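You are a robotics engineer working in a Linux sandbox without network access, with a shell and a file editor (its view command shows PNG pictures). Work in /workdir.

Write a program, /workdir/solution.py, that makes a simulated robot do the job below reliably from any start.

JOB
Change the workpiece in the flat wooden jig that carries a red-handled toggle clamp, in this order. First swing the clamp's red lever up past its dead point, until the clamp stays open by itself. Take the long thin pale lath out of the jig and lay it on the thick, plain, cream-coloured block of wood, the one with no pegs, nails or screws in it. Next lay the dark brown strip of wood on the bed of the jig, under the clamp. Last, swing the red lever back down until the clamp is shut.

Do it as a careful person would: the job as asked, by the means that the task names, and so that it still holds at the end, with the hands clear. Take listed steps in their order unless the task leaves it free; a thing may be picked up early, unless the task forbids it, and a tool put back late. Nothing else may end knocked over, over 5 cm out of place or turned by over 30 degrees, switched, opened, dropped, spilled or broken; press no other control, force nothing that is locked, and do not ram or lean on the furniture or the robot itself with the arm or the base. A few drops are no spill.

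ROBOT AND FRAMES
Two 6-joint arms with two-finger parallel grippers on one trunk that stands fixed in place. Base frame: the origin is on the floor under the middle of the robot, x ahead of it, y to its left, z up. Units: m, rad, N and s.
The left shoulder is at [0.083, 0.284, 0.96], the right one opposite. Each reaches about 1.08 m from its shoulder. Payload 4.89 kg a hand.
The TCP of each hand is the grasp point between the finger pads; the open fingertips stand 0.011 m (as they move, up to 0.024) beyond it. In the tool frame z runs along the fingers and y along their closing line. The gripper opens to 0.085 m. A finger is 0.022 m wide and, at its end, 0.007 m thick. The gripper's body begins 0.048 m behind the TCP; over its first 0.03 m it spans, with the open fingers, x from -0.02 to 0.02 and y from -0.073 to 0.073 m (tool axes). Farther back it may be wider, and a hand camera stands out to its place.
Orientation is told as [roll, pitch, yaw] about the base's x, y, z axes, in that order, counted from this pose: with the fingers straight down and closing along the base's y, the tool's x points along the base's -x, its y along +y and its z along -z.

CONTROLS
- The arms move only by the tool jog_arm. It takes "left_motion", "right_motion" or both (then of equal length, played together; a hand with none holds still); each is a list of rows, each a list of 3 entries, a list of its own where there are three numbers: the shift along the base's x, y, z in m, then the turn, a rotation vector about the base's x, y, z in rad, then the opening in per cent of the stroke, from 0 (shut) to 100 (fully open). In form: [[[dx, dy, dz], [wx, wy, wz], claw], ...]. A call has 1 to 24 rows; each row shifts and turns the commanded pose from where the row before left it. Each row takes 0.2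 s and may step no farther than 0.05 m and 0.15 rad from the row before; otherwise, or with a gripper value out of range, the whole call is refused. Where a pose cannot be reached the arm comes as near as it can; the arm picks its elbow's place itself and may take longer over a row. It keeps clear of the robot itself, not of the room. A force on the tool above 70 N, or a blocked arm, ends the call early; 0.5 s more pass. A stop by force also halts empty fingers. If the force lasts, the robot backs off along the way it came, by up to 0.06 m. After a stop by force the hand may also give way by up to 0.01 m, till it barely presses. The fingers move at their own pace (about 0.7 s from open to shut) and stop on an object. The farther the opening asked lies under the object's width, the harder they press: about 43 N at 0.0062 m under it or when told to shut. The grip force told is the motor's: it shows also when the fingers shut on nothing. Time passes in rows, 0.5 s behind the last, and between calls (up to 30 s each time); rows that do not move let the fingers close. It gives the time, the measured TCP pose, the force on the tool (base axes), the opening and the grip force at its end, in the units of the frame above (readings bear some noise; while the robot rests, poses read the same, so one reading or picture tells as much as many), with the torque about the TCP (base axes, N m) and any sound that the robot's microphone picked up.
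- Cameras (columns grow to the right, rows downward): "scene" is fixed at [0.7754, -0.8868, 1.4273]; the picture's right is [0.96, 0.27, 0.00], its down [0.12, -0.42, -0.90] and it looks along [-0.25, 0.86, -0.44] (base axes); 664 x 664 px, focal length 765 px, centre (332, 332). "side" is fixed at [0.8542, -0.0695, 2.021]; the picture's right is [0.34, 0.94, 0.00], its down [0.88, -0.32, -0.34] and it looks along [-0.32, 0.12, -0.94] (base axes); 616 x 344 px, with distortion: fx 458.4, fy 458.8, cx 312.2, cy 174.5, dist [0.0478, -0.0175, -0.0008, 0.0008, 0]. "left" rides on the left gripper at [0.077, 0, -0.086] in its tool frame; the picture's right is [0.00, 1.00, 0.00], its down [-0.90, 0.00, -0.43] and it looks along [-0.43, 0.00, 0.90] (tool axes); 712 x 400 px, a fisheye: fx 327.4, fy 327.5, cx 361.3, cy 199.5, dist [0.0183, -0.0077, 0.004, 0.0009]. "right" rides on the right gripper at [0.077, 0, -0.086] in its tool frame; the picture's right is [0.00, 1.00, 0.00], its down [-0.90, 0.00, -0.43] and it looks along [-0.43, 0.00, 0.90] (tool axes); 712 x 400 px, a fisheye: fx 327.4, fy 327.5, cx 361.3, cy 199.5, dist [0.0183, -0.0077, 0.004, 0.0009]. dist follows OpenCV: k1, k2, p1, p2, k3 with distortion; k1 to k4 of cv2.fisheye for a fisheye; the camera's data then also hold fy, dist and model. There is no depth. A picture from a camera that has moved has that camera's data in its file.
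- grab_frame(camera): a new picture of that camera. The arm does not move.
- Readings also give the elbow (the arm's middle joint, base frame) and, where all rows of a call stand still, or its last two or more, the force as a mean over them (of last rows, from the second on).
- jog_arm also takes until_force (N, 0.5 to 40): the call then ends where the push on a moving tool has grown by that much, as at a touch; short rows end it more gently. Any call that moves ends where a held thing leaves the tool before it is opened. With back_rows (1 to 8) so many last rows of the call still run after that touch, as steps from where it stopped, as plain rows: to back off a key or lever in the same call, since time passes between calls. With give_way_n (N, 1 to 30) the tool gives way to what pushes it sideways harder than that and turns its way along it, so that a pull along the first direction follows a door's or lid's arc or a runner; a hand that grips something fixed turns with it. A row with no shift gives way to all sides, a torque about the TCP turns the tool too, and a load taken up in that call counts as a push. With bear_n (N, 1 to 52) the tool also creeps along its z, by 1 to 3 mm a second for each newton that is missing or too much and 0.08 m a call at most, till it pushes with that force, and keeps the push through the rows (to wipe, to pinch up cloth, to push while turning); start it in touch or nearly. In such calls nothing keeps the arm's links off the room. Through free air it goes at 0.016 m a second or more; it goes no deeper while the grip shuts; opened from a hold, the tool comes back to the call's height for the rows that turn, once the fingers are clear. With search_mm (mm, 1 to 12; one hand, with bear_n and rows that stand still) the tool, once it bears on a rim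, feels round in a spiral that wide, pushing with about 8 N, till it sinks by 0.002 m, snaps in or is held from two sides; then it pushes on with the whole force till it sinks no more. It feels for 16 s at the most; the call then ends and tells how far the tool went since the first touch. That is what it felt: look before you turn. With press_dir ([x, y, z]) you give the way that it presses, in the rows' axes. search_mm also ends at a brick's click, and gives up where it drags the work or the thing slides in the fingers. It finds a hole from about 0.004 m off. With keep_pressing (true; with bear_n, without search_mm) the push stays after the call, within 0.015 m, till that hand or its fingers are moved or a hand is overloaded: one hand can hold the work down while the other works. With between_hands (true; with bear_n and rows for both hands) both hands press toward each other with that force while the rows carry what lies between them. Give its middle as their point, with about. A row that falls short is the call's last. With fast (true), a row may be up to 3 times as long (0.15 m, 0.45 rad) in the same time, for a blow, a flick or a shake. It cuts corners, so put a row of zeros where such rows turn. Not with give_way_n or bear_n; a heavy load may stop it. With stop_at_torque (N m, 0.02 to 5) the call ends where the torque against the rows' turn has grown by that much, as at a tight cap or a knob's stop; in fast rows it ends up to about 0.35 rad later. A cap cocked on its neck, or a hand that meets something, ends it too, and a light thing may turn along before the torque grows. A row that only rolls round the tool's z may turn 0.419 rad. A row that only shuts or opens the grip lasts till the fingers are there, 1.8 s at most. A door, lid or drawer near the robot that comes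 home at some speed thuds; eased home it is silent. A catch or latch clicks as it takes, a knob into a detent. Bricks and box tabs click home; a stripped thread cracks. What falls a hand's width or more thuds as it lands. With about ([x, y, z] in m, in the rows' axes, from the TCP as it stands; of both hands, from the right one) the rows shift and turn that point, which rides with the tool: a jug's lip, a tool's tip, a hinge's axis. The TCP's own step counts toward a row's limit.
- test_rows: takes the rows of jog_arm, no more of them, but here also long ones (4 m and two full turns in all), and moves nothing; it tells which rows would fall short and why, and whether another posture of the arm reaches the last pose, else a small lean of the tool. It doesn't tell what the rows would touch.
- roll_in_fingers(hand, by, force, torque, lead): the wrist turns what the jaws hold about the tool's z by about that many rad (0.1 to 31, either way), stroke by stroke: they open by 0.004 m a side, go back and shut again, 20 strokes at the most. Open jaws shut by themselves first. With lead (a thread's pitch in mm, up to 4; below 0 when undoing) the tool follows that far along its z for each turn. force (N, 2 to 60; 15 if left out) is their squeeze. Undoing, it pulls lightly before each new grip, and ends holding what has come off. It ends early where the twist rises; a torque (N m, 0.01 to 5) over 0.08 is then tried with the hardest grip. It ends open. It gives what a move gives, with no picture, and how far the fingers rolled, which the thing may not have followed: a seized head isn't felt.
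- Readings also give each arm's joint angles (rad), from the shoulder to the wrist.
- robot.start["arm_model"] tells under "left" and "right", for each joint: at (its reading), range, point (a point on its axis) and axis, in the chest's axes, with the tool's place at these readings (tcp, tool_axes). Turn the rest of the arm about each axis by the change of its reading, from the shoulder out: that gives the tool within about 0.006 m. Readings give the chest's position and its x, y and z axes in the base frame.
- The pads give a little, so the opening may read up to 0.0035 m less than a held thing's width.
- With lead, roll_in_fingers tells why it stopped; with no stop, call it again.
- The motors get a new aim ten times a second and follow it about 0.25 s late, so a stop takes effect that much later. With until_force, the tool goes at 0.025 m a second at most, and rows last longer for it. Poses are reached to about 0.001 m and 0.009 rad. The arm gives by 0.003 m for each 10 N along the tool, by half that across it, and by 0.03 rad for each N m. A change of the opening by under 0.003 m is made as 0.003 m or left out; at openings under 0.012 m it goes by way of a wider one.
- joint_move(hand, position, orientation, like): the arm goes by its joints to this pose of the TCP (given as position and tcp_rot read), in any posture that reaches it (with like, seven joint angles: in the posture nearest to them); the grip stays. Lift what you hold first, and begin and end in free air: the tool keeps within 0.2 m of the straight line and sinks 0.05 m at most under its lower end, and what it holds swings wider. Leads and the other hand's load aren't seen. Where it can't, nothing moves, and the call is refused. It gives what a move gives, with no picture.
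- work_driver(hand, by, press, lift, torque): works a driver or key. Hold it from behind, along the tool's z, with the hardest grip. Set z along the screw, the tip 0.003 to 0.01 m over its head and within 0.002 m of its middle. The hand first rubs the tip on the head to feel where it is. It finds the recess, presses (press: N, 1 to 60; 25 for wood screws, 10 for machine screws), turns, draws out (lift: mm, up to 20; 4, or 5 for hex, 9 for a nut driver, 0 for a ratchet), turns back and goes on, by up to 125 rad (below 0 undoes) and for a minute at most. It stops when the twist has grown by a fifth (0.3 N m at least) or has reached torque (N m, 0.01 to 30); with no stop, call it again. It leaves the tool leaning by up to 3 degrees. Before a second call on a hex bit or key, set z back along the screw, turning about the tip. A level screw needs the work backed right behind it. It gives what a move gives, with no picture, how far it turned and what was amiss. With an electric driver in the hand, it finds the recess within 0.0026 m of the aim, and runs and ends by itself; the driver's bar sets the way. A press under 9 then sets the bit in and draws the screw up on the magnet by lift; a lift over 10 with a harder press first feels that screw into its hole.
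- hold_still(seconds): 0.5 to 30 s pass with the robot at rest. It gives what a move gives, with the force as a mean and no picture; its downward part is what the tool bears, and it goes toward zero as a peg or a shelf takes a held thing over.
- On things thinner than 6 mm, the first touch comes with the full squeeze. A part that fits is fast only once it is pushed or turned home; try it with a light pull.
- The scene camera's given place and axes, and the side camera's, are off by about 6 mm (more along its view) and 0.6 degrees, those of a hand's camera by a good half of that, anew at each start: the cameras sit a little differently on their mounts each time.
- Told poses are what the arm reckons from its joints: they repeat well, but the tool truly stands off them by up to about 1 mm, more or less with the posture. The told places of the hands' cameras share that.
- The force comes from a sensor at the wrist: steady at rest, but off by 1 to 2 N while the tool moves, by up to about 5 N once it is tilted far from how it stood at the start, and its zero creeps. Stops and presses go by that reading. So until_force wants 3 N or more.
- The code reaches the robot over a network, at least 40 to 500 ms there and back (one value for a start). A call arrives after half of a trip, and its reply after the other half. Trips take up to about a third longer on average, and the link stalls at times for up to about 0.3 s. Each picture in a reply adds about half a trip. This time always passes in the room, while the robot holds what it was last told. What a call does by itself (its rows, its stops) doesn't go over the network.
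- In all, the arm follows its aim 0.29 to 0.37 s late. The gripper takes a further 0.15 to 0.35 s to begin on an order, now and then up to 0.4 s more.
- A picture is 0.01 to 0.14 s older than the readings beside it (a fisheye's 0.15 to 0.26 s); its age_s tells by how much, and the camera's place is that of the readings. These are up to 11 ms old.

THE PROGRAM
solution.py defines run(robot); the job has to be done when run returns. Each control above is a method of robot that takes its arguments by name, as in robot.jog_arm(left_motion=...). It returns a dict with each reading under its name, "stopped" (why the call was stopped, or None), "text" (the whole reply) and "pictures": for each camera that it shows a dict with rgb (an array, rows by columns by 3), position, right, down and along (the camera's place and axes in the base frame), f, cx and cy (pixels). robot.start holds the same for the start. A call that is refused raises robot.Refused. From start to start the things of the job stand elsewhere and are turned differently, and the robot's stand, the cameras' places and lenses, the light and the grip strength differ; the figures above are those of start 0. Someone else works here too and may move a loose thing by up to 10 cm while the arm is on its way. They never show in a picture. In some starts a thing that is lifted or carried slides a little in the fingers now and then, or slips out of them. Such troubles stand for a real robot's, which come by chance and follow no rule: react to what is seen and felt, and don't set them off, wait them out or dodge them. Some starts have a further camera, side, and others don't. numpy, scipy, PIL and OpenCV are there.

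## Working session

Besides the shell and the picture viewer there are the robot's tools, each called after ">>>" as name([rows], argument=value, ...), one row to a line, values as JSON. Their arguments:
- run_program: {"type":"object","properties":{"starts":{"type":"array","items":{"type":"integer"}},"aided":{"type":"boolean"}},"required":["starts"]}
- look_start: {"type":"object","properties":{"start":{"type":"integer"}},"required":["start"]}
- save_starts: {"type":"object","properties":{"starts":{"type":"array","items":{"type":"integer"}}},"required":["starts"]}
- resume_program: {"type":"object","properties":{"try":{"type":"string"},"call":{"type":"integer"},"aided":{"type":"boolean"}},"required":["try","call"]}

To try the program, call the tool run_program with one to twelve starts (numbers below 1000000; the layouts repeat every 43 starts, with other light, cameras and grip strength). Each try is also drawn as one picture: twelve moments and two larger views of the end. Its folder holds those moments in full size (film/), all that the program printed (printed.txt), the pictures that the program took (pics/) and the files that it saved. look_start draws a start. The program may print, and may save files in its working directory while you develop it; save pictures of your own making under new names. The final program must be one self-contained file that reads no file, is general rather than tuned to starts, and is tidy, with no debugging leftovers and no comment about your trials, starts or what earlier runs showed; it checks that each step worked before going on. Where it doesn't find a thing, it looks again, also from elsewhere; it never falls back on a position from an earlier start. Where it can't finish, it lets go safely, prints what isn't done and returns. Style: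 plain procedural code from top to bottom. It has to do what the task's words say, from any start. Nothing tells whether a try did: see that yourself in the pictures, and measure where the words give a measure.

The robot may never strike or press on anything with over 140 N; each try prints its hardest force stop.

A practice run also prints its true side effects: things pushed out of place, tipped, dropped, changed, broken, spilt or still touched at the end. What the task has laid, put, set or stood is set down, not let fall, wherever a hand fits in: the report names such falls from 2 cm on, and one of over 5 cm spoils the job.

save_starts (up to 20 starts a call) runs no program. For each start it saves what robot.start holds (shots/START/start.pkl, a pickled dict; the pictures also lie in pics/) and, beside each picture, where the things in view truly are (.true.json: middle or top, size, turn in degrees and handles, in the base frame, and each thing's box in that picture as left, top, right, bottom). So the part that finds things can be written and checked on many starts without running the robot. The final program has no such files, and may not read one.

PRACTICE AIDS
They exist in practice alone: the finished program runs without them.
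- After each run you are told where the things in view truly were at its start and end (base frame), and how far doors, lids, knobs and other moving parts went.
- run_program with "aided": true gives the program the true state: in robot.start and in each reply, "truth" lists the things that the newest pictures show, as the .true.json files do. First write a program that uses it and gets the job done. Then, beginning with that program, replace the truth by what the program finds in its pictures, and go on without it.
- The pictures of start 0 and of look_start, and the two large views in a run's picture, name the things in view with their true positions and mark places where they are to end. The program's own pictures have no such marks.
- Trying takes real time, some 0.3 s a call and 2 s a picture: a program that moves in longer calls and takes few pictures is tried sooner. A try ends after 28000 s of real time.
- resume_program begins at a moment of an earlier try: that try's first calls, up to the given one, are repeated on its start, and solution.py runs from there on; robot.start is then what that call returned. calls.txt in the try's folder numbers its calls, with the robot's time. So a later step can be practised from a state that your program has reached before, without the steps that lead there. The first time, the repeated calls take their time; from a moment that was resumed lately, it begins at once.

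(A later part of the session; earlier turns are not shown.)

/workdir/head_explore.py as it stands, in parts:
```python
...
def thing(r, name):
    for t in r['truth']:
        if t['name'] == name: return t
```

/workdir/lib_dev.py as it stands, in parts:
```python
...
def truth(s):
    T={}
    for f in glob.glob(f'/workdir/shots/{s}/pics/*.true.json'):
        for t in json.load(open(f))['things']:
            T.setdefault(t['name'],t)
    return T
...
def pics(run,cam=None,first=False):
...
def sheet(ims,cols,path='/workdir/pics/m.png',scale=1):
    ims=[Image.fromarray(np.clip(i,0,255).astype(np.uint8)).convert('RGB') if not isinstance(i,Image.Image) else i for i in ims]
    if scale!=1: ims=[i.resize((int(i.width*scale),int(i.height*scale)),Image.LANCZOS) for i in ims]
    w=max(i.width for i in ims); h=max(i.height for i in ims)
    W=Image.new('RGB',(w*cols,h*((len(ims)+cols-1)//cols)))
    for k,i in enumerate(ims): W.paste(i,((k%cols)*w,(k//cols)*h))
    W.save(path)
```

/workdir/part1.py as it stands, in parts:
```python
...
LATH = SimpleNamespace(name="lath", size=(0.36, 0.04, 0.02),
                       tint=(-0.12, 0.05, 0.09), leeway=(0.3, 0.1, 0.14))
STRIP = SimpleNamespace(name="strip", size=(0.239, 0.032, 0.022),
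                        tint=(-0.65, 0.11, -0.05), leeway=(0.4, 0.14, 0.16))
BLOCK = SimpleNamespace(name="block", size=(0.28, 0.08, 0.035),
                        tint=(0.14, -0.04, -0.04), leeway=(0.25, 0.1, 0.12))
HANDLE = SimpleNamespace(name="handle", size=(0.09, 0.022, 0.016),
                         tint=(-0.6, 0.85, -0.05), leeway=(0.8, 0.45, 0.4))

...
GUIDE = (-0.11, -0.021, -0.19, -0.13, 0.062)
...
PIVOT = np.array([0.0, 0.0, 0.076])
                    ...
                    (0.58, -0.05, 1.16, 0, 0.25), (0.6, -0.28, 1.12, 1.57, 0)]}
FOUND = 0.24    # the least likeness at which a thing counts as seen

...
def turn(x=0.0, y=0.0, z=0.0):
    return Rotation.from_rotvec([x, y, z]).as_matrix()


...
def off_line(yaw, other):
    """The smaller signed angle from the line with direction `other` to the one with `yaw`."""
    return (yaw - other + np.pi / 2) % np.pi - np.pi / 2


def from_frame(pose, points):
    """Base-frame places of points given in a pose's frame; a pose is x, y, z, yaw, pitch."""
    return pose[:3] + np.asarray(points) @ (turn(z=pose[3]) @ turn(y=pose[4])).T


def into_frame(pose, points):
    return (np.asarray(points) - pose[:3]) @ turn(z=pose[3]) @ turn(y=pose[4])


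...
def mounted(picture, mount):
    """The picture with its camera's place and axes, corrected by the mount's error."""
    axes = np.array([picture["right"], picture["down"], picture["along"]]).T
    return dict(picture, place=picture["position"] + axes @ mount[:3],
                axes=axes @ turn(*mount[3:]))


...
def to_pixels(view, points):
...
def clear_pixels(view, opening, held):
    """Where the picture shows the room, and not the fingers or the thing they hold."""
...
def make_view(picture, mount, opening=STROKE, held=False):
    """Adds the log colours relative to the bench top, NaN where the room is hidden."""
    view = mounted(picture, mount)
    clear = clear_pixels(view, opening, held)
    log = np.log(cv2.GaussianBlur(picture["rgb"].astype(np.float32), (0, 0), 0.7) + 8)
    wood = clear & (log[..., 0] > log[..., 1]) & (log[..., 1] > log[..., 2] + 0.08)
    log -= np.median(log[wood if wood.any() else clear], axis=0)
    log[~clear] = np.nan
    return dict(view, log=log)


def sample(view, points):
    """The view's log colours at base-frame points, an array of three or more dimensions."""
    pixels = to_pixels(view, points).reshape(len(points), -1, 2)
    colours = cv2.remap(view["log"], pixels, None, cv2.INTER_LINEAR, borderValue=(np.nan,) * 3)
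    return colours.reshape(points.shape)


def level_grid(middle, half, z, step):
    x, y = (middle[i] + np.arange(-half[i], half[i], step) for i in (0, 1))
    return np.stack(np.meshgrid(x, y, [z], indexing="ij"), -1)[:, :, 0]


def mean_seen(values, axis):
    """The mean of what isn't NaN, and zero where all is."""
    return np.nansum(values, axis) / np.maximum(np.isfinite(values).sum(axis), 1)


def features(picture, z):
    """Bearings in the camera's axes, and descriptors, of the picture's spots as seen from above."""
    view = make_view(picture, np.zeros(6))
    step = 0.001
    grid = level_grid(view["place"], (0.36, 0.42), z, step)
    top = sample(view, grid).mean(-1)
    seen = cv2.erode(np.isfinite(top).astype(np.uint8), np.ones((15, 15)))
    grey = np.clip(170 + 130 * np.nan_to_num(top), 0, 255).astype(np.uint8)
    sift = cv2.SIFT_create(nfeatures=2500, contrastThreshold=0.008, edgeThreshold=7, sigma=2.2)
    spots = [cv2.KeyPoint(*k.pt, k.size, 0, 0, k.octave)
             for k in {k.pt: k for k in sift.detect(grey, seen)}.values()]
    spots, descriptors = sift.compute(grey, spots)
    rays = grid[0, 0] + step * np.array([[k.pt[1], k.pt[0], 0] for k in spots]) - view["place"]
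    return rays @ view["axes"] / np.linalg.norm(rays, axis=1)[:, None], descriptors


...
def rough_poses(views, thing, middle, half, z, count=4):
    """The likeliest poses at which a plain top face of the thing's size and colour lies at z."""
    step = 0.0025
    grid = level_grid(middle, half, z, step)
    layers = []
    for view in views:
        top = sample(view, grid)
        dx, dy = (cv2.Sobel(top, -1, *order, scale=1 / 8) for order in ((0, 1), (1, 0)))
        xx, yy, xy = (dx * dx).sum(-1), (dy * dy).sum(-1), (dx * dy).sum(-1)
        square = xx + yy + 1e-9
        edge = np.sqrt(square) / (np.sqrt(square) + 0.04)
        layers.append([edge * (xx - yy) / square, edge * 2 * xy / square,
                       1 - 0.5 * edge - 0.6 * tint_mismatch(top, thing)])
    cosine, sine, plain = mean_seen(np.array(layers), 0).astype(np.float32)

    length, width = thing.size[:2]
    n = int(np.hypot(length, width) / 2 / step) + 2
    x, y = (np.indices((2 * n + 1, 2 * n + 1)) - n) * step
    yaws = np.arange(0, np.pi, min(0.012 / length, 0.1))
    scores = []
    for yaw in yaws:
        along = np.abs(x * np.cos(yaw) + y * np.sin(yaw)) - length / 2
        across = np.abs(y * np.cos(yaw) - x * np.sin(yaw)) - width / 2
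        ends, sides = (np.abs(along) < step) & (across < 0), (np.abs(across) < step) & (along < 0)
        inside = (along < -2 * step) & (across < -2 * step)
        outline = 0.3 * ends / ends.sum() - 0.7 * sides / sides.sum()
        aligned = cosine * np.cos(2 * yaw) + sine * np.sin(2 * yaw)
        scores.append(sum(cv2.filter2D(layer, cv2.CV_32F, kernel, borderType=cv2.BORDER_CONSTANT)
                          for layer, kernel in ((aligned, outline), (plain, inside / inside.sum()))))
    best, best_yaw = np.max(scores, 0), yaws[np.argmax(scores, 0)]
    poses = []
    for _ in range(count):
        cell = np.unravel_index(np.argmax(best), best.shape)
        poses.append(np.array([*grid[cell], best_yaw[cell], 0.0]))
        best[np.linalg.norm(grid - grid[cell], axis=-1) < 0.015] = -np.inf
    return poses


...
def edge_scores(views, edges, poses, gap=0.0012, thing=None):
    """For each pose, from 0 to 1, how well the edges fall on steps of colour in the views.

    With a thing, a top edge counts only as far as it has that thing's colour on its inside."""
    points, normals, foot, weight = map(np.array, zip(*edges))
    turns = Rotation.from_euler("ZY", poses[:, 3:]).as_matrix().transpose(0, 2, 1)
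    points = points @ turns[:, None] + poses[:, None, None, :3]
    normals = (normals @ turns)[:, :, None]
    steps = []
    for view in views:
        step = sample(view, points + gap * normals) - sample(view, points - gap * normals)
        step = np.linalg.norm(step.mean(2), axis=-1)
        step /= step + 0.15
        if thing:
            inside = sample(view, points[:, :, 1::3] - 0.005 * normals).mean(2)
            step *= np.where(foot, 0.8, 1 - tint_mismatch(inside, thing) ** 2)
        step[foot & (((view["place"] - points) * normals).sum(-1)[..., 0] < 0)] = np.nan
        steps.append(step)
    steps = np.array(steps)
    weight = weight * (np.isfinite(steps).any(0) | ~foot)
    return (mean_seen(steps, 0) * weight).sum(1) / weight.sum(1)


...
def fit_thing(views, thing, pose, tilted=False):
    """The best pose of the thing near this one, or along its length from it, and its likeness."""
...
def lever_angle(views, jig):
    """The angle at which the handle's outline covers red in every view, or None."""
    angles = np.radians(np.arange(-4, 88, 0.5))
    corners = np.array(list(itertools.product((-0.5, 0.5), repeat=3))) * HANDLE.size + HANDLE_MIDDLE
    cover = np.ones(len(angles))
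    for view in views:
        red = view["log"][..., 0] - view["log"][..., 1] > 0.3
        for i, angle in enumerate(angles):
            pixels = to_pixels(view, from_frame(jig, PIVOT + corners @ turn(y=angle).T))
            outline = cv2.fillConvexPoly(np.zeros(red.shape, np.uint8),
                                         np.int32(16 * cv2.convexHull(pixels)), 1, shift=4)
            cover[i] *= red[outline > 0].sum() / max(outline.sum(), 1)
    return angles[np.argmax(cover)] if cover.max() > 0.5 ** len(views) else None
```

View /workdir/runs/006_start5/film.png

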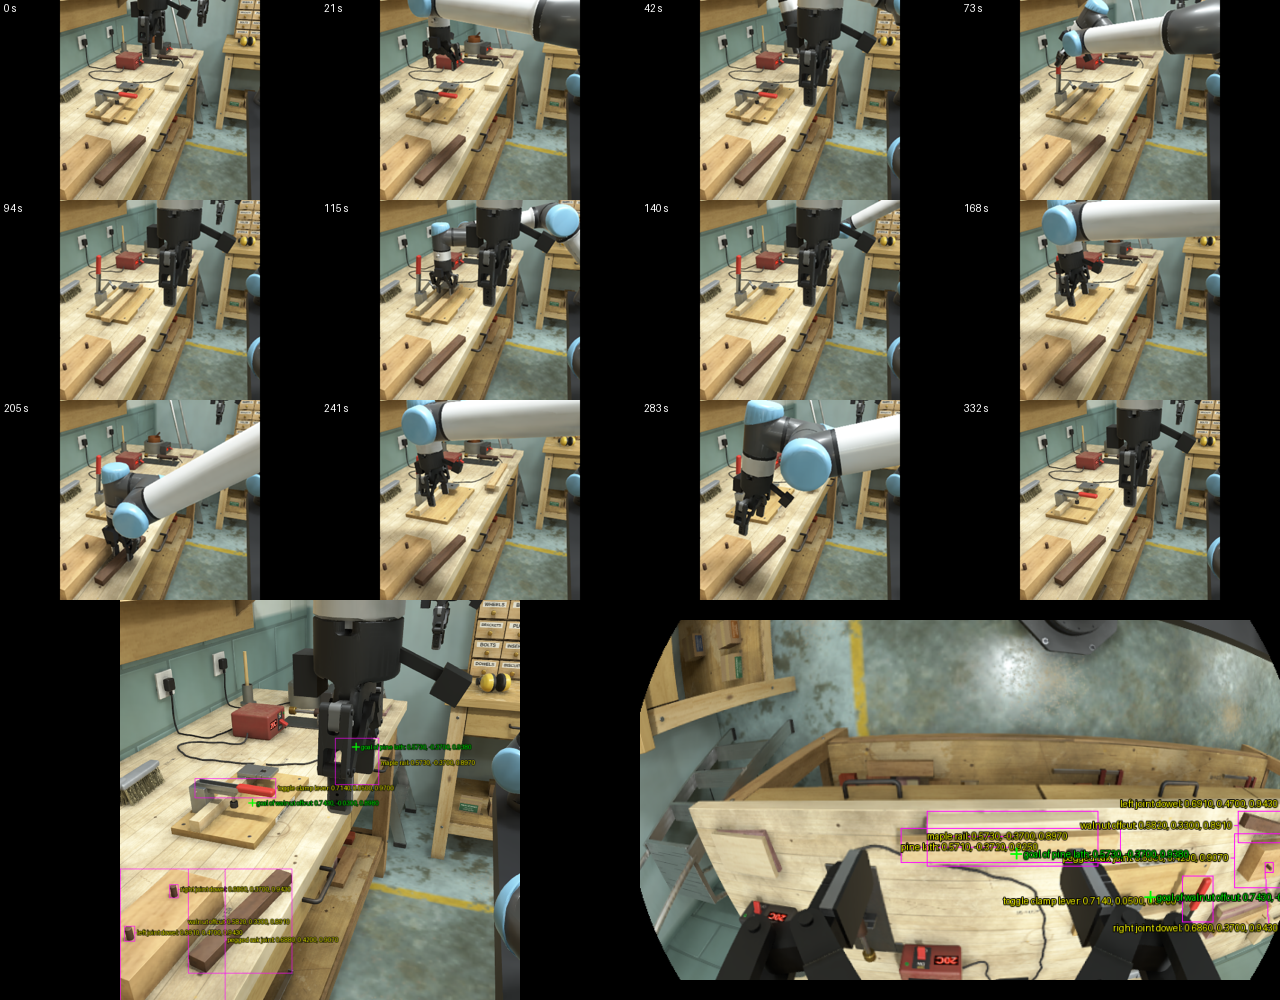

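```bash
cd /workdir && ls runs/006_start5/pics | head -60 | tr '\n' ' '; grep -B6 -A3 '^79 ' runs/006_start5/log.txt | cut -c1-420; python -c "
from lib_dev import *
for k,t in truth(5).items(): print(k, t.get('centre') or t.get('top'), t.get('size'), t.get('yaw'))"
```

```text
000_left.json 000_left.png 000_right.json 000_right.png 000_scene.json 000_scene.png 000_side.json 000_side.png 003_left.json 003_left.png 006_left.json 006_left.png 008_left.json 008_left.png 011_left.json 011_left.png 014_left.json 014_left.png 018_right.json 018_right.png 021_right.json 021_right.png 023_right.json 023_right.png 026_right.json 026_right.png 028_right.json 028_right.png 042_left.json 042_left.png 046_right.json 046_right.png 048_right.json 048_right.png 052_left.json 052_left.png 055_left.json 055_left.png 060_right.json 060_right.png 063_right.json 063_right.png 071_right.json 071_right.png 073_right.json 073_right.png 081_right.json 081_right.png 083_right.json 083_right.png 085_right.json 085_right.png 088_right.json 088_right.png 091_left.json 091_left.png 094_left.json 094_left.png 097_left.json 097_left.png 75 173.2 l n14 c54  p[0.5806, 0.3303, 1.0595] r[0.0, -0.005, 1.403] F[0.3, 0.1, 0.4] T[-0.02, 0.03, 0.0] o0.0464 g0  
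76 grab_frame {'camera': 'left'}
  # moved? strip 0.515 0.534 0.535 [-0.0016 0.0004 0.0000]
77 176.4 l n6 c54  p[0.5814, 0.3295, 0.9408] r[-0.002, 0.003, 1.403] F[0.1, 0.5, 0.1] T[-0.07, 0.01, 0.02] o0.0464 g0  
78 grab_frame {'camera': 'left'}
  # moved? strip 0.022 0.055 0.140 [-0.1395 0.0075 0.0000]
79 180.9 l n12 c54 {'until_force': 5} p[0.5817, 0.3295, 0.9114] r[-0.002, 0.003, 1.403] F[0.2, 0.6, 0.2] T[-0.06, 0.06, 0.01] o0.0464 g0 STOP stopped in row 12 (left hand): the force on the tool changed by as much as was asked; the commanded pose now lies on the row's line, as far along as the tool got ["stopped in row 12 (left hand): the force on the tool changed by as much as was asked; the commanded pose now lies 
80 182.0 l n1 c54  p[0.5818, 0.3295, 0.9115] r[-0.002, 0.003, 1.403] F[0.2, 0.6, 0.6] T[-0.08, 0.05, 0.01] o0.0464 g0  
81 183.5 l n3 c54  p[0.5809, 0.3295, 0.9467] r[0.002, -0.005, 1.403] F[0.8, 0.4, 0.0] T[-0.07, 0.11, -0.01] o0.0464 g0  
82 185.3 l n4 c54  p[0.5825, 0.3296, 1.0598] r[-0.002, 0.003, 1.403] F[1.0, 0.4, -0.5] T[-0.06, 0.14, -0.01] o0.0464 g0  
toggle clamp lever [0.714, 0.05, 0.97] None None
pine lath [0.74, -0.01, 0.908] [0.36, 0.04, 0.02] -90.0
maple rail [0.573, -0.37, 0.897] [0.28, 0.08, 0.035] -89.0
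walnut offcut [0.582, 0.33, 0.891] [0.239, 0.032, 0.022] 80.0
dowelling jig bed [0.743, -0.03, 0.898] [0.32, 0.08] -90.0
right joint dowel [0.686, 0.37, 0.943] None None
left joint dowel [0.691, 0.47, 0.943] None None
pegged oak joint [0.688, 0.42, 0.907] [0.22, 0.1, 0.055] -93.0
```

```bash
cd /workdir && cat > t6.py <<'E'
from lib_dev import *
import sys
P=pics(sys.argv[1])
sel=[int(a) for a in sys.argv[2].split(',')]
print([ (i,p['name']) for i,p in enumerate(P)])
sheet([P[i]['rgb'] for i in sel],2)
E
python t6.py 006_start1 11,12,13,14,15,16,17,18
```

```text
[(0, '003_left'), (1, '006_left'), (2, '008_left'), (3, '011_left'), (4, '013_left'), (5, '017_right'), (6, '019_right'), (7, '022_right'), (8, '025_right'), (9, '027_right'), (10, '041_left'), (11, '045_right'), (12, '047_right'), (13, '051_left'), (14, '054_left'), (15, '059_right'), (16, '062_right'), (17, '070_right'), (18, '073_right'), (19, '080_right'), (20, '082_right'), (21, '085_right'), (22, '087_right'), (23, '091_right'), (24, '093_right'), (25, '099_right'), (26, '101_right'), (27, '108_right'), (28, '111_right'), (29, '113_right'), (30, '115_right'), (31, '119_left'), (32, '121_left'), (33, '124_left'), (34, '127_left'), (35, '142_left'), (36, '145_left'), (37, '155_left')]
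```

View /workdir/pics/m.png

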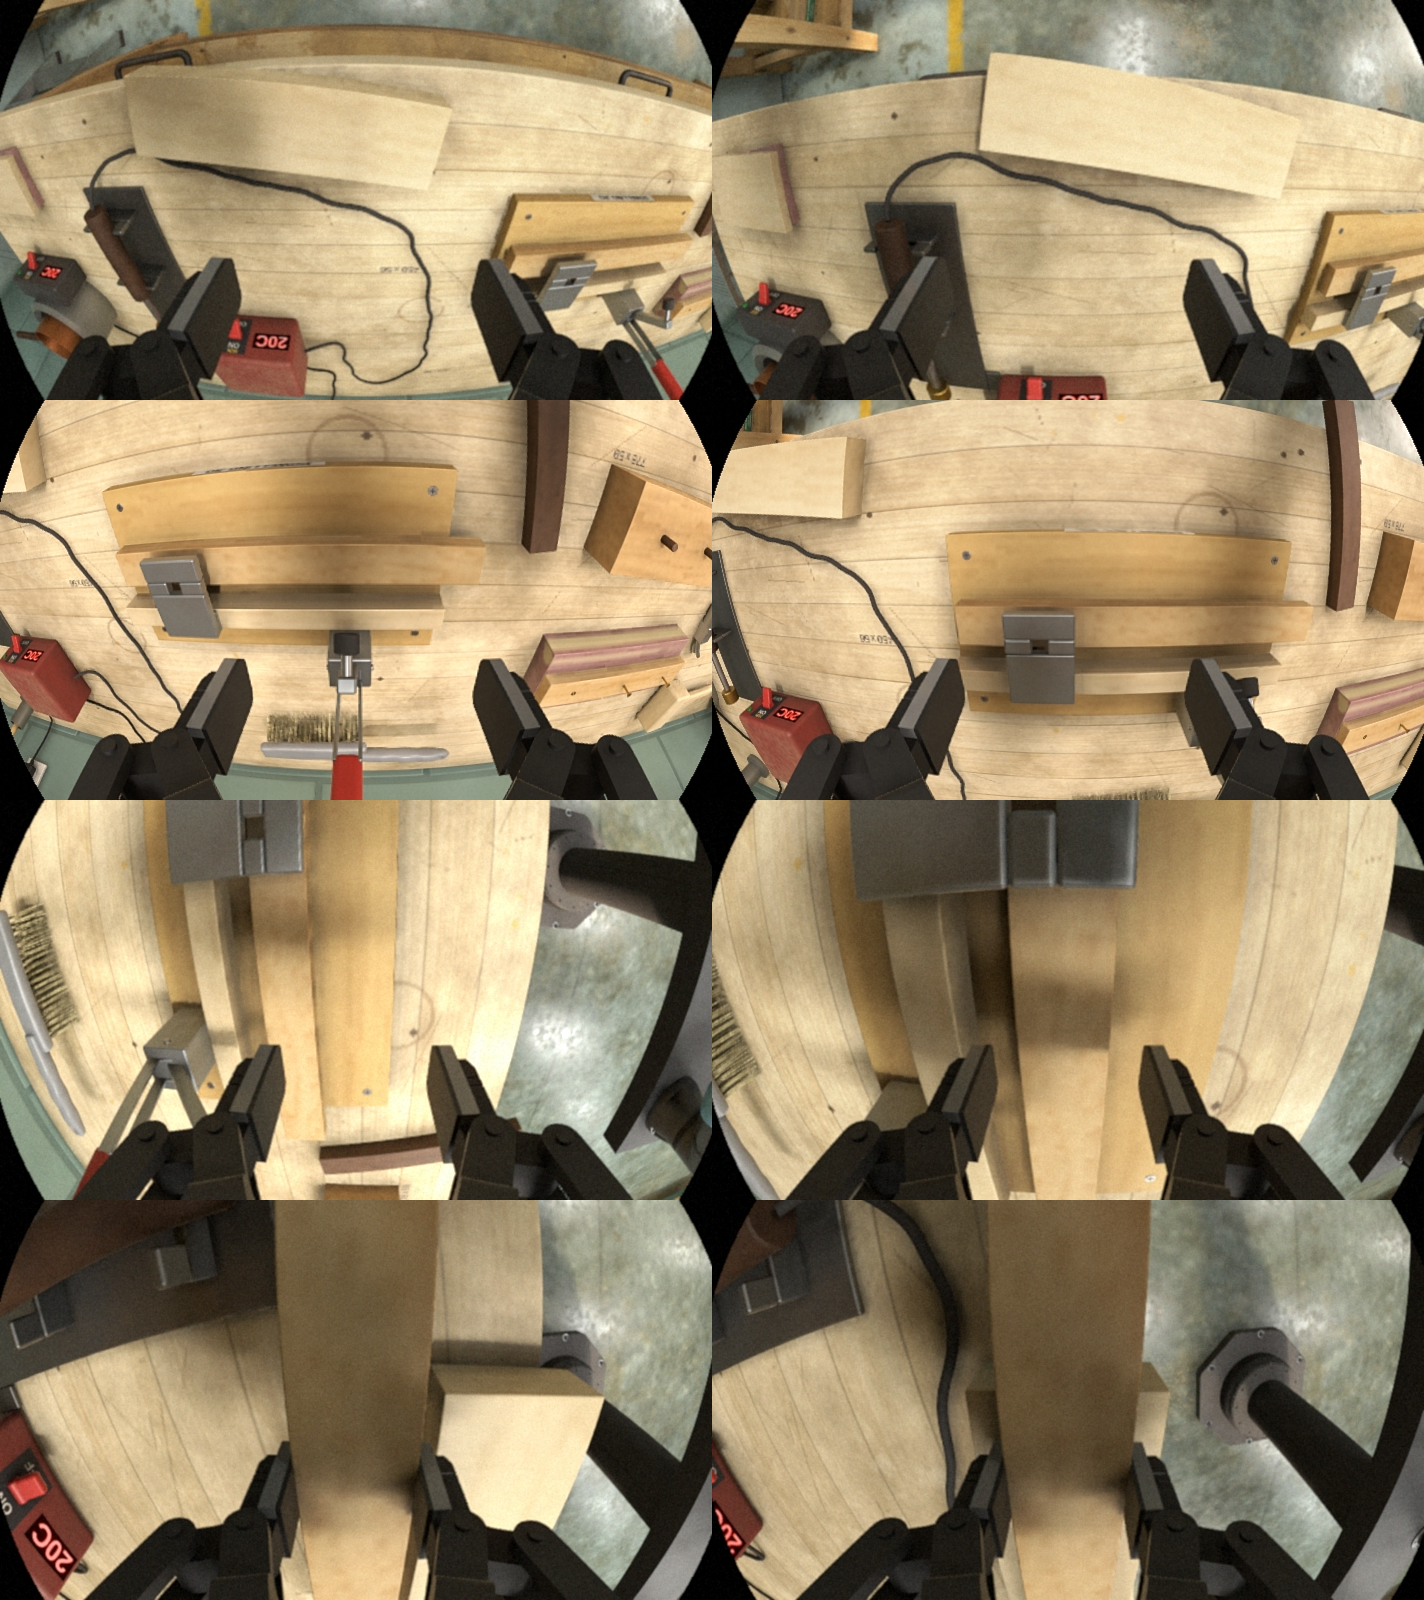

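```bash
cd /workdir && cat > t7.py <<'E'
from lib_dev import *
exec(open('part1.py').read())
import sys
for run in sys.argv[1:]:
  P=pics(run)
  for cam in ('left','right'):
    out=[]
    for p in P:
        if not p['name'].endswith(cam): continue
        v=mounted(p,np.zeros(6)); clear=clear_pixels(v,0.085,False)
        log=np.log(cv2.GaussianBlur(p['rgb'].astype(np.float32),(0,0),.7)+8)
        wood=clear&(log[...,0]>log[...,1])&(log[...,1]>log[...,2]+.08)
        m=np.median(log[wood],0); q=np.percentile(log[wood].mean(-1),85)
        out.append('%s z%.2f %.2f/%.2f %.2f %.2f'%(p['name'][:3],p['position'][2],m.mean(),q,m[0]-m[1],m[1]-m[2]))
    print(run,cam); print(' | '.join(out))
E
python t7.py 006_start1 006_start6; python t6.py 006_start6 21,22,23,24,25,26,27,28 >/dev/null
```

```text
006_start1 left
003 z1.29 5.08/5.33 0.13 0.25 | 006 z1.17 5.16/5.34 0.17 0.32 | 008 z1.27 5.12/5.33 0.15 0.27 | 011 z1.26 5.03/5.28 0.12 0.25 | 013 z1.21 5.00/5.30 0.16 0.28 | 041 z1.29 5.16/5.31 0.15 0.28 | 051 z1.16 5.16/5.35 0.17 0.33 | 054 z1.19 5.17/5.34 0.16 0.26 | 119 z1.15 5.13/5.32 0.17 0.31 | 121 z1.17 5.17/5.35 0.15 0.31 | 124 z1.15 5.18/5.38 0.14 0.30 | 127 z1.03 5.16/5.39 0.13 0.27 | 142 z1.17 5.17/5.35 0.17 0.32 | 145 z1.19 5.21/5.37 0.16 0.27 | 155 z1.29 5.19/5.36 0.15 0.28
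006_start1 right
017 z1.29 5.11/5.37 0.11 0.25 | 019 z1.17 5.24/5.47 0.12 0.29 | 022 z1.26 5.22/5.39 0.12 0.26 | 025 z1.26 5.25/5.45 0.11 0.29 | 027 z1.21 5.25/5.44 0.11 0.23 | 045 z1.16 5.19/5.37 0.12 0.27 | 047 z1.18 5.18/5.39 0.11 0.25 | 059 z1.15 5.20/5.42 0.14 0.32 | 062 z1.05 4.94/5.29 0.16 0.36 | 070 z1.04 4.52/5.14 0.18 0.37 | 073 z1.04 4.46/5.09 0.19 0.36 | 080 z1.16 5.10/5.33 0.13 0.31 | 082 z1.18 5.07/5.24 0.12 0.29 | 085 z1.18 5.15/5.34 0.12 0.29 | 087 z1.20 5.12/5.29 0.11 0.27 | 091 z1.15 4.89/5.23 0.12 0.26 | 093 z1.06 4.69/5.23 0.17 0.31 | 099 z1.04 4.77/5.25 0.16 0.31 | 101 z1.04 4.70/5.26 0.17 0.34 | 108 z1.16 5.14/5.36 0.13 0.31 | 111 z1.18 5.19/5.32 0.11 0.27 | 113 z1.18 5.11/5.31 0.13 0.31 | 115 z1.20 5.14/5.27 0.11 0.27
006_start6 left
003 z1.29 4.99/5.16 0.11 0.25 | 006 z1.17 5.08/5.24 0.12 0.27 | 008 z1.27 5.07/5.25 0.11 0.27 | 011 z1.26 5.06/5.26 0.11 0.23 | 013 z1.21 4.86/5.14 0.13 0.30 | 041 z1.29 5.10/5.25 0.10 0.26 | 051 z1.16 5.02/5.22 0.12 0.30 | 054 z1.19 5.05/5.26 0.11 0.23 | 090 z1.15 5.01/5.19 0.11 0.27 | 092 z1.17 4.98/5.16 0.11 0.28 | 095 z1.15 5.00/5.22 0.10 0.30 | 098 z1.03 5.00/5.22 0.09 0.30 | 107 z1.17 5.06/5.22 0.11 0.27 | 110 z1.19 5.05/5.23 0.12 0.28 | 113 z1.15 4.97/5.19 0.10 0.30 | 115 z1.03 4.90/5.13 0.09 0.29 | 125 z1.17 5.14/5.29 0.12 0.27 | 127 z1.19 5.00/5.18 0.11 0.28 | 130 z1.15 4.94/5.19 0.12 0.31 | 132 z1.03 4.83/5.14 0.12 0.29 | 145 z1.17 5.01/5.17 0.11 0.29 | 148 z1.19 5.05/5.20 0.10 0.25 | 158 z1.29 5.09/5.24 0.10 0.26
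006_start6 right
017 z1.29 5.12/5.36 0.11 0.25 | 019 z1.17 5.09/5.27 0.12 0.27 | 022 z1.27 5.11/5.28 0.12 0.27 | 025 z1.26 5.11/5.31 0.13 0.25 | 027 z1.21 5.16/5.35 0.11 0.23 | 045 z1.16 5.10/5.31 0.13 0.28 | 047 z1.18 5.21/5.43 0.12 0.24 | 059 z1.15 5.04/5.28 0.14 0.33 | 062 z1.04 4.85/5.19 0.16 0.34 | 069 z1.04 4.77/5.22 0.15 0.30 | 071 z1.04 4.58/5.12 0.17 0.33 | 078 z1.16 5.00/5.21 0.12 0.32 | 081 z1.18 5.08/5.23 0.12 0.26 | 083 z1.18 5.08/5.27 0.12 0.32 | 086 z1.20 5.17/5.32 0.12 0.26
```

View /workdir/pics/m.png

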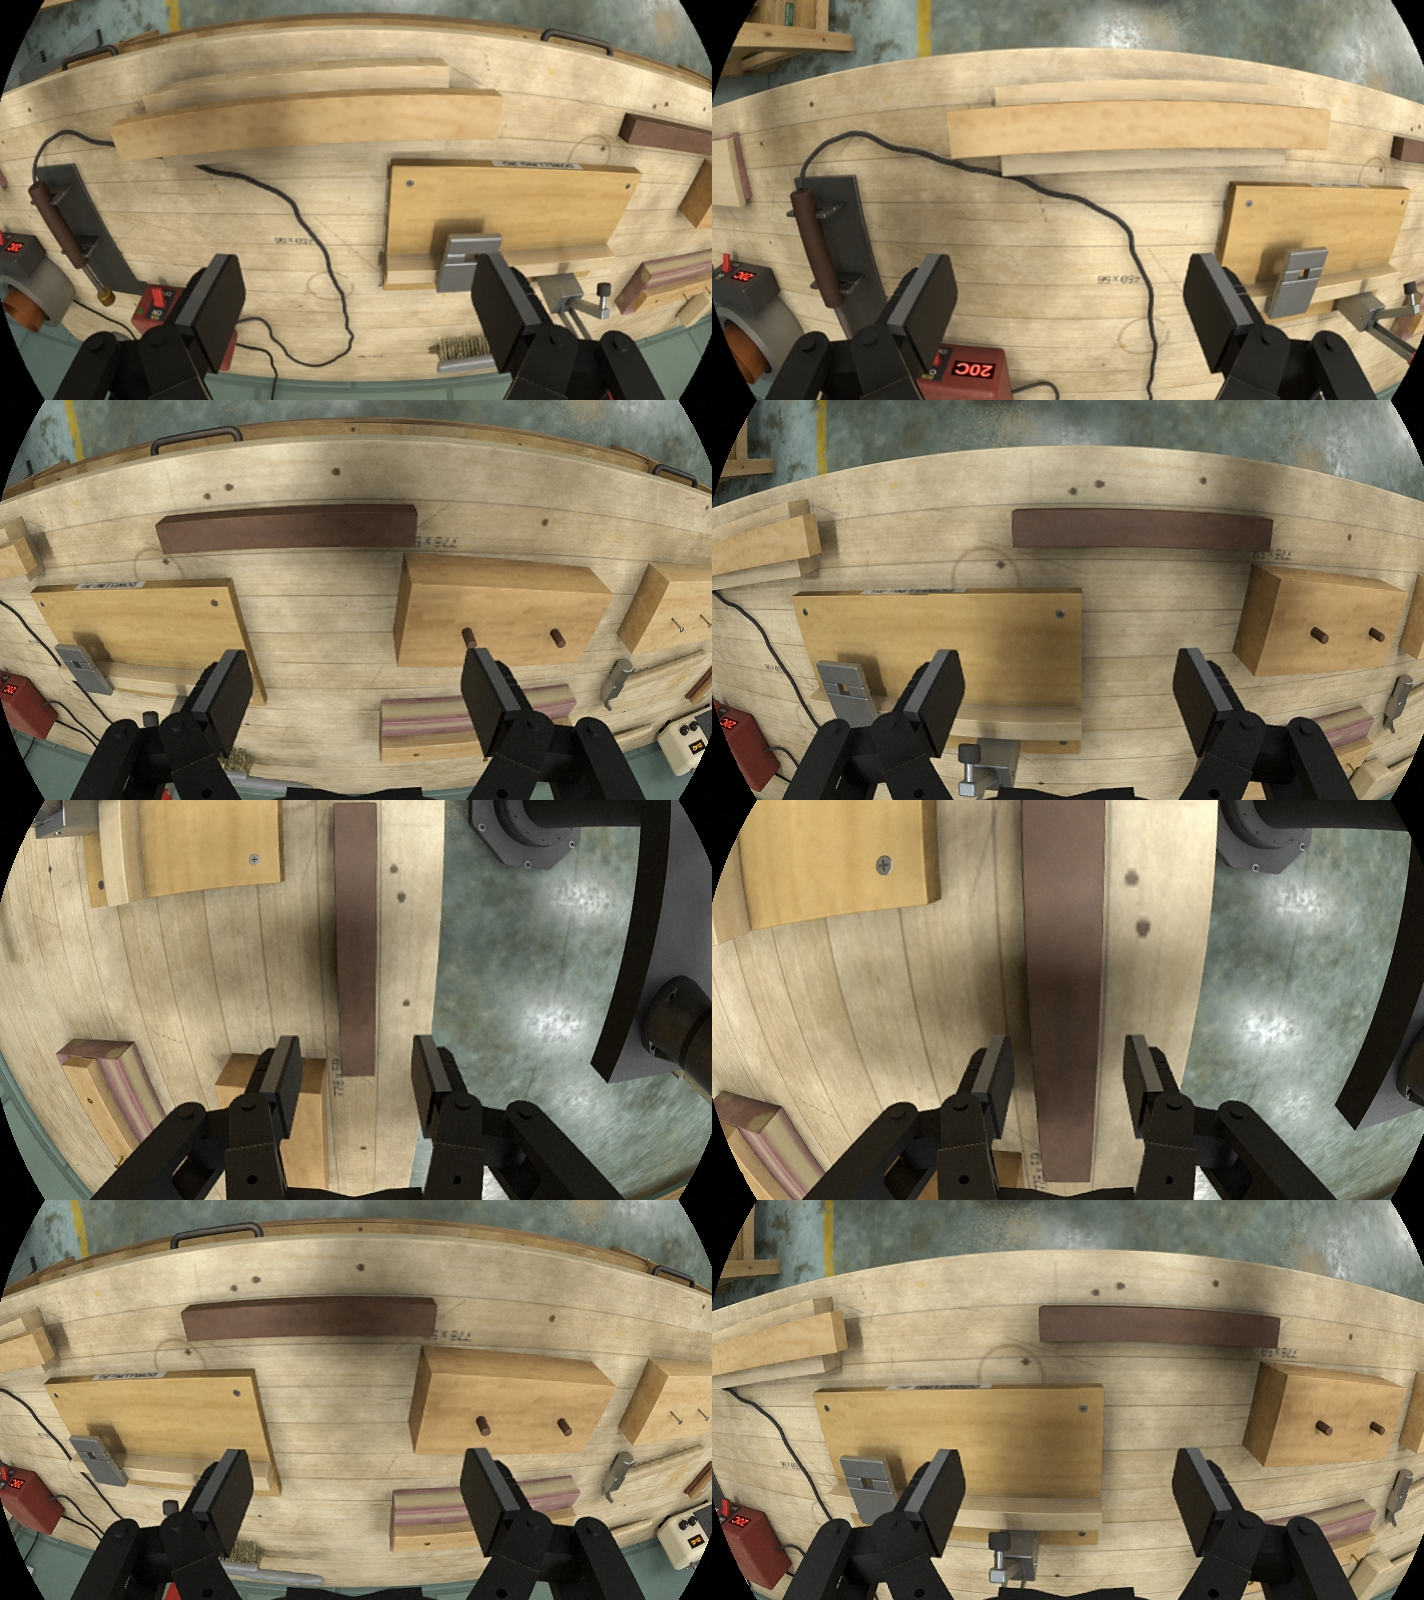

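```bash
cd /workdir && cat > ds.py <<'E'
"""dataset: pictures of a run with truth and hand state"""
import re, ast
from lib_dev import *
NAMES={'pine lath':'lath','maple rail':'block','walnut offcut':'strip'}
H={'lath':0.02,'block':0.035,'strip':0.022}
def arr(s): return np.array([float(x) for x in s.split()])
def load(run):
    L=open(f'/workdir/runs/{run}/log.txt').read().split('\n')
    P=pics(run); k=-1; state={}; op={'left':0.085,'right':0.085}; held={'left':False,'right':False}
    info={}
    for l in L:
        m=re.match(r'\d+ [\d.]+ ([lr]) n\d+ c(\d+) .* o([\d.]+) g',l)
        if m:
            h='left' if m[1]=='l' else 'right'; op[h]=float(m[3]); held[h]=m[2]=='0'; continue
        if 'grab_frame' in l:
            k+=1; h='left' if 'left' in l else 'right'
            P[k].update(hand=h,opening=op[h],held=held[h],truth=dict(state),notes=[]); continue
        m=re.match(r'  = (.*?) (\(.*\))',l)
        if m and m[1] in NAMES:
            c,yaw,tilt,_=ast.literal_eval(m[2]); n=NAMES[m[1]]
            state[n]=np.array([c[0],c[1],c[2]+H[n]/2,np.radians(yaw or 0),0]); state[n+'_tilt']=tilt
            P[k]['truth']=dict(state); continue
        if l.startswith('  # jig'):
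            g=re.findall(r'\[([^\]]*)\]',l); info['jig']=arr(g[0]); info['mount']={'left':arr(g[1]),'right':arr(g[2])}
        if l.startswith('  #') and k>=0: P[k]['notes'].append(l[4:])
    return P,info
E
cat > t8.py <<'E'
from ds import *
exec(open('part1.py').read())
import sys
runs=['005_start2']+['006_start%d'%s for s in (1,4,5,6,8,9,10,11)]
T={'lath':LATH,'block':BLOCK,'strip':STRIP}
res={}
for run in runs:
    P,info=load(run)
    for i,p in enumerate(P):
        if i<10: continue
        v=mounted(p,info['mount'][p['hand']]); clear=clear_pixels(v,p['opening'],p['held'])
        log=np.log(cv2.GaussianBlur(p['rgb'].astype(np.float32),(0,0),.7)+8)
        wood=clear&(log[...,0]>log[...,1])&(log[...,1]>log[...,2]+.08)
        b=log[wood].mean(-1)
        refs={'med':np.median(log[wood],0),'hi':np.median(log[wood][b>np.percentile(b,55)],0)}
        for n,t in T.items():
            if n not in p['truth']: continue
            pose=p['truth'][n]
            if n=='block' and abs(p['truth']['lath'][2]-0.935)<.004 and not p['held']: continue
            face=from_frame(pose,level_grid((0,0),np.multiply(t.size,0.4),0,0.005))
            d=np.linalg.norm(pose[:3]-v['place'])
            if d>0.36: continue
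            for rn,ref in refs.items():
                lg=log-ref; lg[~clear]=np.nan
                c=sample(dict(v,log=lg),face).reshape(-1,3); ok=np.isfinite(c[:,0])
                if ok.mean()<0.3: continue
                c=c[ok]; tint=np.stack([c.mean(1),c[:,0]-c[:,1],c[:,1]-c[:,2]],1)
                res.setdefault((n,'near' if v['place'][2]<1.1 else 'far',rn),[]).append(np.median(tint,0))
np.set_printoptions(precision=2,suppress=True)
for k in sorted(res):
    a=np.array(res[k]); print(k,len(a),a.mean(0),a.std(0),a.min(0),a.max(0))
E
python t8.py
```

```text
('block', 'far', 'hi') 32 [-0.01 -0.01  0.  ] [0.11 0.02 0.02] [-0.19 -0.08 -0.08] [0.14 0.03 0.04]
('block', 'far', 'med') 32 [ 0.16 -0.02 -0.04] [0.12 0.02 0.03] [-0.04 -0.07 -0.12] [ 0.29 -0.    0.01]
('block', 'near', 'hi') 18 [ 0.03 -0.01 -0.01] [0.11 0.01 0.01] [-0.12 -0.06 -0.04] [0.25 0.01 0.01]
('block', 'near', 'med') 18 [ 0.22 -0.02 -0.03] [0.14 0.01 0.01] [ 0.05 -0.06 -0.06] [ 0.46 -0.01 -0.02]
('lath', 'far', 'hi') 103 [-0.22  0.05  0.1 ] [0.17 0.02 0.03] [-0.59  0.    0.03] [0.03 0.09 0.15]
('lath', 'far', 'med') 103 [-0.06  0.04  0.05] [0.16 0.01 0.02] [-0.4  -0.01 -0.  ] [0.34 0.07 0.1 ]
('lath', 'near', 'hi') 17 [-0.4   0.05  0.08] [0.15 0.02 0.02] [-0.62  0.03  0.04] [-0.03  0.08  0.12]
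('lath', 'near', 'med') 17 [-0.11  0.03  0.02] [0.15 0.03 0.05] [-0.3  -0.02 -0.03] [0.34 0.09 0.11]
('strip', 'far', 'hi') 73 [-0.77  0.12 -0.01] [0.15 0.02 0.03] [-1.2   0.06 -0.11] [-0.37  0.16  0.06]
('strip', 'far', 'med') 73 [-0.6   0.11 -0.07] [0.16 0.02 0.03] [-1.05  0.04 -0.15] [-0.17  0.15 -0.02]
('strip', 'near', 'hi') 18 [-0.95  0.11 -0.05] [0.27 0.05 0.08] [-1.23  0.05 -0.18] [-0.3   0.18  0.06]
('strip', 'near', 'med') 18 [-0.75  0.11 -0.06] [0.31 0.04 0.06] [-1.04  0.02 -0.15] [-0.05  0.16  0.01]
```

```bash
cd /workdir && cp part1.py part1_v1.py && cp part2.py part2_v1.py && python - <<'E'
s=open('part1.py').read()
s=s.replace('tint=(-0.12, 0.05, 0.09), leeway=(0.3, 0.1, 0.14))','tint=(-0.25, 0.05, 0.1), leeway=(0.5, 0.08, 0.1))')
s=s.replace('tint=(-0.65, 0.11, -0.05), leeway=(0.4, 0.14, 0.16))','tint=(-0.8, 0.12, -0.02), leeway=(0.55, 0.12, 0.16))')
s=s.replace('tint=(0.14, -0.04, -0.04), leeway=(0.25, 0.1, 0.12))','tint=(-0.02, -0.01, 0.0), leeway=(0.35, 0.08, 0.09))')
s=s.replace('tint=(-0.6, 0.85, -0.05)','tint=(-0.77, 0.86, 0.0)')
s=s.replace('''    log -= np.median(log[wood if wood.any() else clear], axis=0)
''','''    wood = log[wood if wood.any() else clear]
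    log -= np.median(wood[wood.sum(1) >= np.percentile(wood.sum(1), 55)], axis=0)
''')
s=s.replace("170 + 130 *","190 + 130 *")
s=s.replace('''def sample(view, points):''','''def silhouette(view, corners):
    """The pixels that a convex body with these corners covers."""
    hull = np.int32(16 * cv2.convexHull(to_pixels(view, corners)))
    return cv2.fillConvexPoly(np.zeros(view["rgb"].shape[:2], np.uint8), hull, 1, shift=4) > 0


def blanked(view, pose, size):
    """The view without what a box, given by the pose of its top, hides."""
    ring = [(x, y, z) for x in np.linspace(-0.5, 0.5, 9) for y in (-0.5, 0.5) for z in (0, -1)]
    corners = from_frame(pose, ring * np.add(size, (0.008, 0.008, 0))).reshape(9, 4, 3)
    hidden = np.any([silhouette(view, corners[i:i + 2].reshape(8, 3)) for i in range(8)], 0)
    return dict(view, log=np.where(hidden[..., None], np.float32(np.nan), view["log"]))


def sample(view, points):''')
s=s.replace('''    step = 0.0025
    grid = level_grid(middle, half, z, step)
''','''    step = 0.0025
    length, width = thing.size[:2]
    grid = level_grid(middle, np.add(half, length / 2), z, step)
''')
s=s.replace('''    length, width = thing.size[:2]
    n = int(''','''    n = int(''')
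s=s.replace('''    poses = []
    for _ in range(count):''','''    best[np.any(np.abs(grid[..., :2] - middle[:2]) > half, -1)] = -np.inf
    poses = []
    for _ in range(count):''')
s=s.replace('''    steps = np.array(steps)
    weight = weight * (np.isfinite(steps).any(0) | ~foot)
    return (mean_seen(steps, 0) * weight).sum(1) / weight.sum(1)''','''    seen = np.isfinite(steps).any(0)
    weight = weight * (seen | ~foot)
    return (np.where(seen, mean_seen(np.array(steps), 0), UNSEEN) * weight).sum(1) / weight.sum(1)''')
s=s.replace('''FOUND = 0.24''','''UNSEEN = 0.2    # the score of an edge that no view shows
FOUND = 0.24''')
s=s.replace('''            pixels = to_pixels(view, from_frame(jig, PIVOT + corners @ turn(y=angle).T))
            outline = cv2.fillConvexPoly(np.zeros(red.shape, np.uint8),
                                         np.int32(16 * cv2.convexHull(pixels)), 1, shift=4)
            cover[i] *= red[outline > 0].sum() / max(outline.sum(), 1)''','''            outline = silhouette(view, from_frame(jig, PIVOT + corners @ turn(y=angle).T))
            cover[i] *= red[outline].sum() / max(outline.sum(), 1)''')
open('part1.py','w').write(s)
E
cat > t9.py <<'E'
from ds import *
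exec(open('part1.py').read())
import sys,time
runs=sys.argv[1:] or ['005_start2']+['006_start%d'%s for s in (1,4,5,6,8,9,10,11)]
T={'lath':LATH,'block':BLOCK,'strip':STRIP}
def err(p,t):
    d=into_frame(t,p[:3]); return d[0],d[1],d[2],off_line(p[3],t[3])
def guide(jig):
    x0,x1,y0,y1,top=GUIDE
    return np.r_[from_frame(jig,((x0+x1)/2,(y0+y1)/2,top)),jig[3:]],(x1-x0,y1-y0,0.012)
for run in runs:
    P,info=load(run); jig=info['jig']; seen=set(); out=[]
    for i,p in enumerate(P):
        for nt in p['notes']:
            if not nt.startswith('locate'): continue
            n=nt.split()[1]; t=T[n]; tr=p['truth'][n]
            key=(n,tuple(tr.round(3)),tuple(p['truth']['lath'].round(3)) if n=='block' else 0)
            if key in seen or p['truth'][n+'_tilt']: continue
            seen.add(key)
            views=[blanked(make_view(q,info['mount'][q['hand']]),*guide(jig)) for q in P[i-1:i+1]]
            if n=='block': views=[blanked(v,p['truth']['lath'],LATH.size) for v in views]
            floors=[jig[2]]
            if n!='block':
                if into_frame(jig,tr[:3])[1]>-0.3: floors.append(jig[2]+0.018)
                if n=='lath' and tr[1]<-0.1: floors.append(jig[2]+0.035)
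            fits=[fit_thing(views,t,r) for f in floors for r in rough_poses(views,t,tr+[.03,-.04,0,0,0],(.13,.13),f+t.size[2])]
            ok=lambda f: np.all(np.abs(err(f[0],tr))<(0.012,0.006,0.005,0.04))
            tr2=tr.copy(); tr2[2]=jig[2]+round(tr[2]-0.88,3)
            good=max([f[1] for f in fits if ok(f)],default=-1); 
            bad=max([f for f in fits if not ok(f)],key=lambda f:f[1],default=(tr,-1))
            st=fit_thing(views,t,tr2)
            out.append('%s%s z%.3f good %.2f stay %.2f%s bad %.2f%s'%('!!' if good<bad[1]+.05 else '',n,tr[2],good,st[1],'' if ok(st) else 'X',bad[1],np.round(err(bad[0],tr),3) if good<bad[1]+.05 else ''))
    print(run,' | '.join(out),flush=True)
E
time python t9.py
```

```text
005_start2 block z0.914 good 0.59 stay 0.60 bad -1.00 | lath z0.918 good 0.45 stay 0.44 bad 0.36 | !!block z0.914 good -1.00 stay 0.36 bad 0.30[-0.056 -0.123  0.001 -0.036] | lath z0.935 good 0.47 stay 0.47 bad 0.20 | strip z0.902 good 0.70 stay 0.70 bad 0.37 | !!strip z0.920 good 0.42 stay 0.42 bad 0.41[ 0.002 -0.011 -0.018  0.008]
006_start1 block z0.914 good 0.56 stay 0.56 bad -1.00 | !!lath z0.918 good -1.00 stay 0.39 bad 0.41[-0.06  -0.002  0.     0.001] | !!block z0.914 good -1.00 stay 0.45 bad 0.34[ 0.003 -0.107  0.001 -0.007] | lath z0.935 good 0.45 stay 0.45 bad 0.21 | !!block z0.914 good -1.00 stay 0.38X bad 0.31[ 0.003 -0.107  0.001 -0.013] | lath z0.935 good 0.39 stay 0.39 bad 0.17 | strip z0.902 good 0.62 stay 0.62 bad 0.37 | !!strip z0.920 good 0.42 stay 0.42 bad 0.42[-0.003  0.008 -0.018 -0.002]
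006_start4 block z0.914 good 0.51 stay 0.51 bad -1.00 | !!lath z0.918 good 0.44 stay 0.44 bad 0.39[-0.012  0.009 -0.018  0.004] | !!block z0.914 good -1.00 stay 0.36 bad 0.29[ 0.037  0.116  0.001 -0.033] | lath z0.935 good 0.40 stay 0.40 bad 0.15 | strip z0.902 good 0.72 stay 0.71 bad 0.44 | !!strip z0.920 good 0.42 stay 0.42 bad 0.44[-0.002  0.008 -0.018 -0.004]
006_start5 block z0.914 good 0.46 stay 0.46 bad -1.00 | lath z0.918 good 0.39 stay 0.39 bad 0.32 | !!block z0.914 good -1.00 stay 0.28 bad 0.30[ 0.074  0.103  0.001 -0.22 ] | lath z0.935 good 0.39 stay 0.39 bad 0.14 | strip z0.902 good 0.65 stay 0.65 bad 0.32
006_start6 block z0.914 good 0.59 stay 0.59 bad -1.00 | lath z0.918 good 0.42 stay 0.42 bad 0.34 | !!block z0.914 good -1.00 stay 0.40 bad 0.31[-0.055 -0.115  0.001 -0.031] | lath z0.935 good 0.46 stay 0.46 bad 0.21 | strip z0.902 good 0.70 stay 0.70 bad 0.41 | strip z0.902 good 0.68 stay 0.68 bad 0.36 | strip z0.902 good 0.69 stay 0.69 bad 0.33 | !!strip z0.920 good 0.42 stay 0.42 bad 0.44[-0.003  0.007 -0.018 -0.002]
006_start8 block z0.914 good 0.58 stay 0.58 bad -1.00 | lath z0.918 good 0.42 stay 0.42 bad 0.32 | !!block z0.914 good -1.00 stay 0.37 bad 0.33[-0.015  0.12  -0.    -0.034] | lath z0.935 good 0.49 stay 0.49 bad 0.20 | strip z0.902 good 0.69 stay 0.69 bad 0.35 | !!strip z0.920 good 0.41 stay 0.42 bad 0.41[-0.004  0.008 -0.019  0.011]
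006_start9 block z0.914 good 0.59 stay 0.59 bad -1.00 | !!lath z0.918 good 0.42 stay 0.42 bad 0.42[-0.109  0.001  0.001 -0.004] | !!block z0.914 good -1.00 stay 0.32 bad 0.29[ 0.076  0.104  0.001 -0.224] | lath z0.935 good 0.48 stay 0.48 bad 0.18 | strip z0.902 good 0.65 stay 0.65 bad 0.36 | !!strip z0.920 good 0.43 stay 0.43 bad 0.40[ 0.002 -0.01  -0.017  0.011]
006_start10 block z0.914 good 0.56 stay 0.57 bad -1.00 | !!lath z0.918 good 0.41 stay 0.41 bad 0.41[-0.11   0.001  0.    -0.002] | !!block z0.914 good -1.00 stay 0.35 bad 0.31[ 0.076  0.107  0.001 -0.164] | lath z0.935 good 0.47 stay 0.46 bad 0.21 | block z0.914 good 0.58 stay 0.57 bad 0.29 | !!block z0.914 good -1.00 stay 0.37 bad 0.32[ 0.076  0.107  0.001 -0.177] | lath z0.935 good 0.48 stay 0.47 bad 0.22 | strip z0.902 good 0.69 stay 0.69 bad 0.41 | !!strip z0.920 good 0.44 stay 0.44 bad 0.42[ 0.003 -0.01  -0.018 -0.007]
006_start11 block z0.914 good 0.52 stay 0.53 bad -1.00 | !!lath z0.918 good 0.41 stay 0.41 bad 0.39[-0.109  0.001  0.    -0.009] | !!block z0.914 good -1.00 stay 0.29 bad 0.27[ 0.074  0.104  0.001 -0.218] | lath z0.935 good 0.38 stay 0.38 bad 0.18 | block z0.914 good 0.45 stay 0.47 bad 0.27 | !!block z0.914 good -1.00 stay 0.27 bad 0.28[ 0.076  0.106  0.001 -0.173] | lath z0.935 good 0.38 stay 0.38 bad 0.17 | block z0.914 good 0.30 stay 0.30 bad -1.00 | block z0.914 good 0.52 stay 0.52 bad -1.00 | strip z0.902 good 0.67 stay 0.67 bad 0.30 | !!strip z0.920 good 0.43 stay 0.43 bad 0.42[ 0.002 -0.01  -0.018  0.001]
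real	1m19.198s
user	1m17.955s
sys	0m0.775s
```

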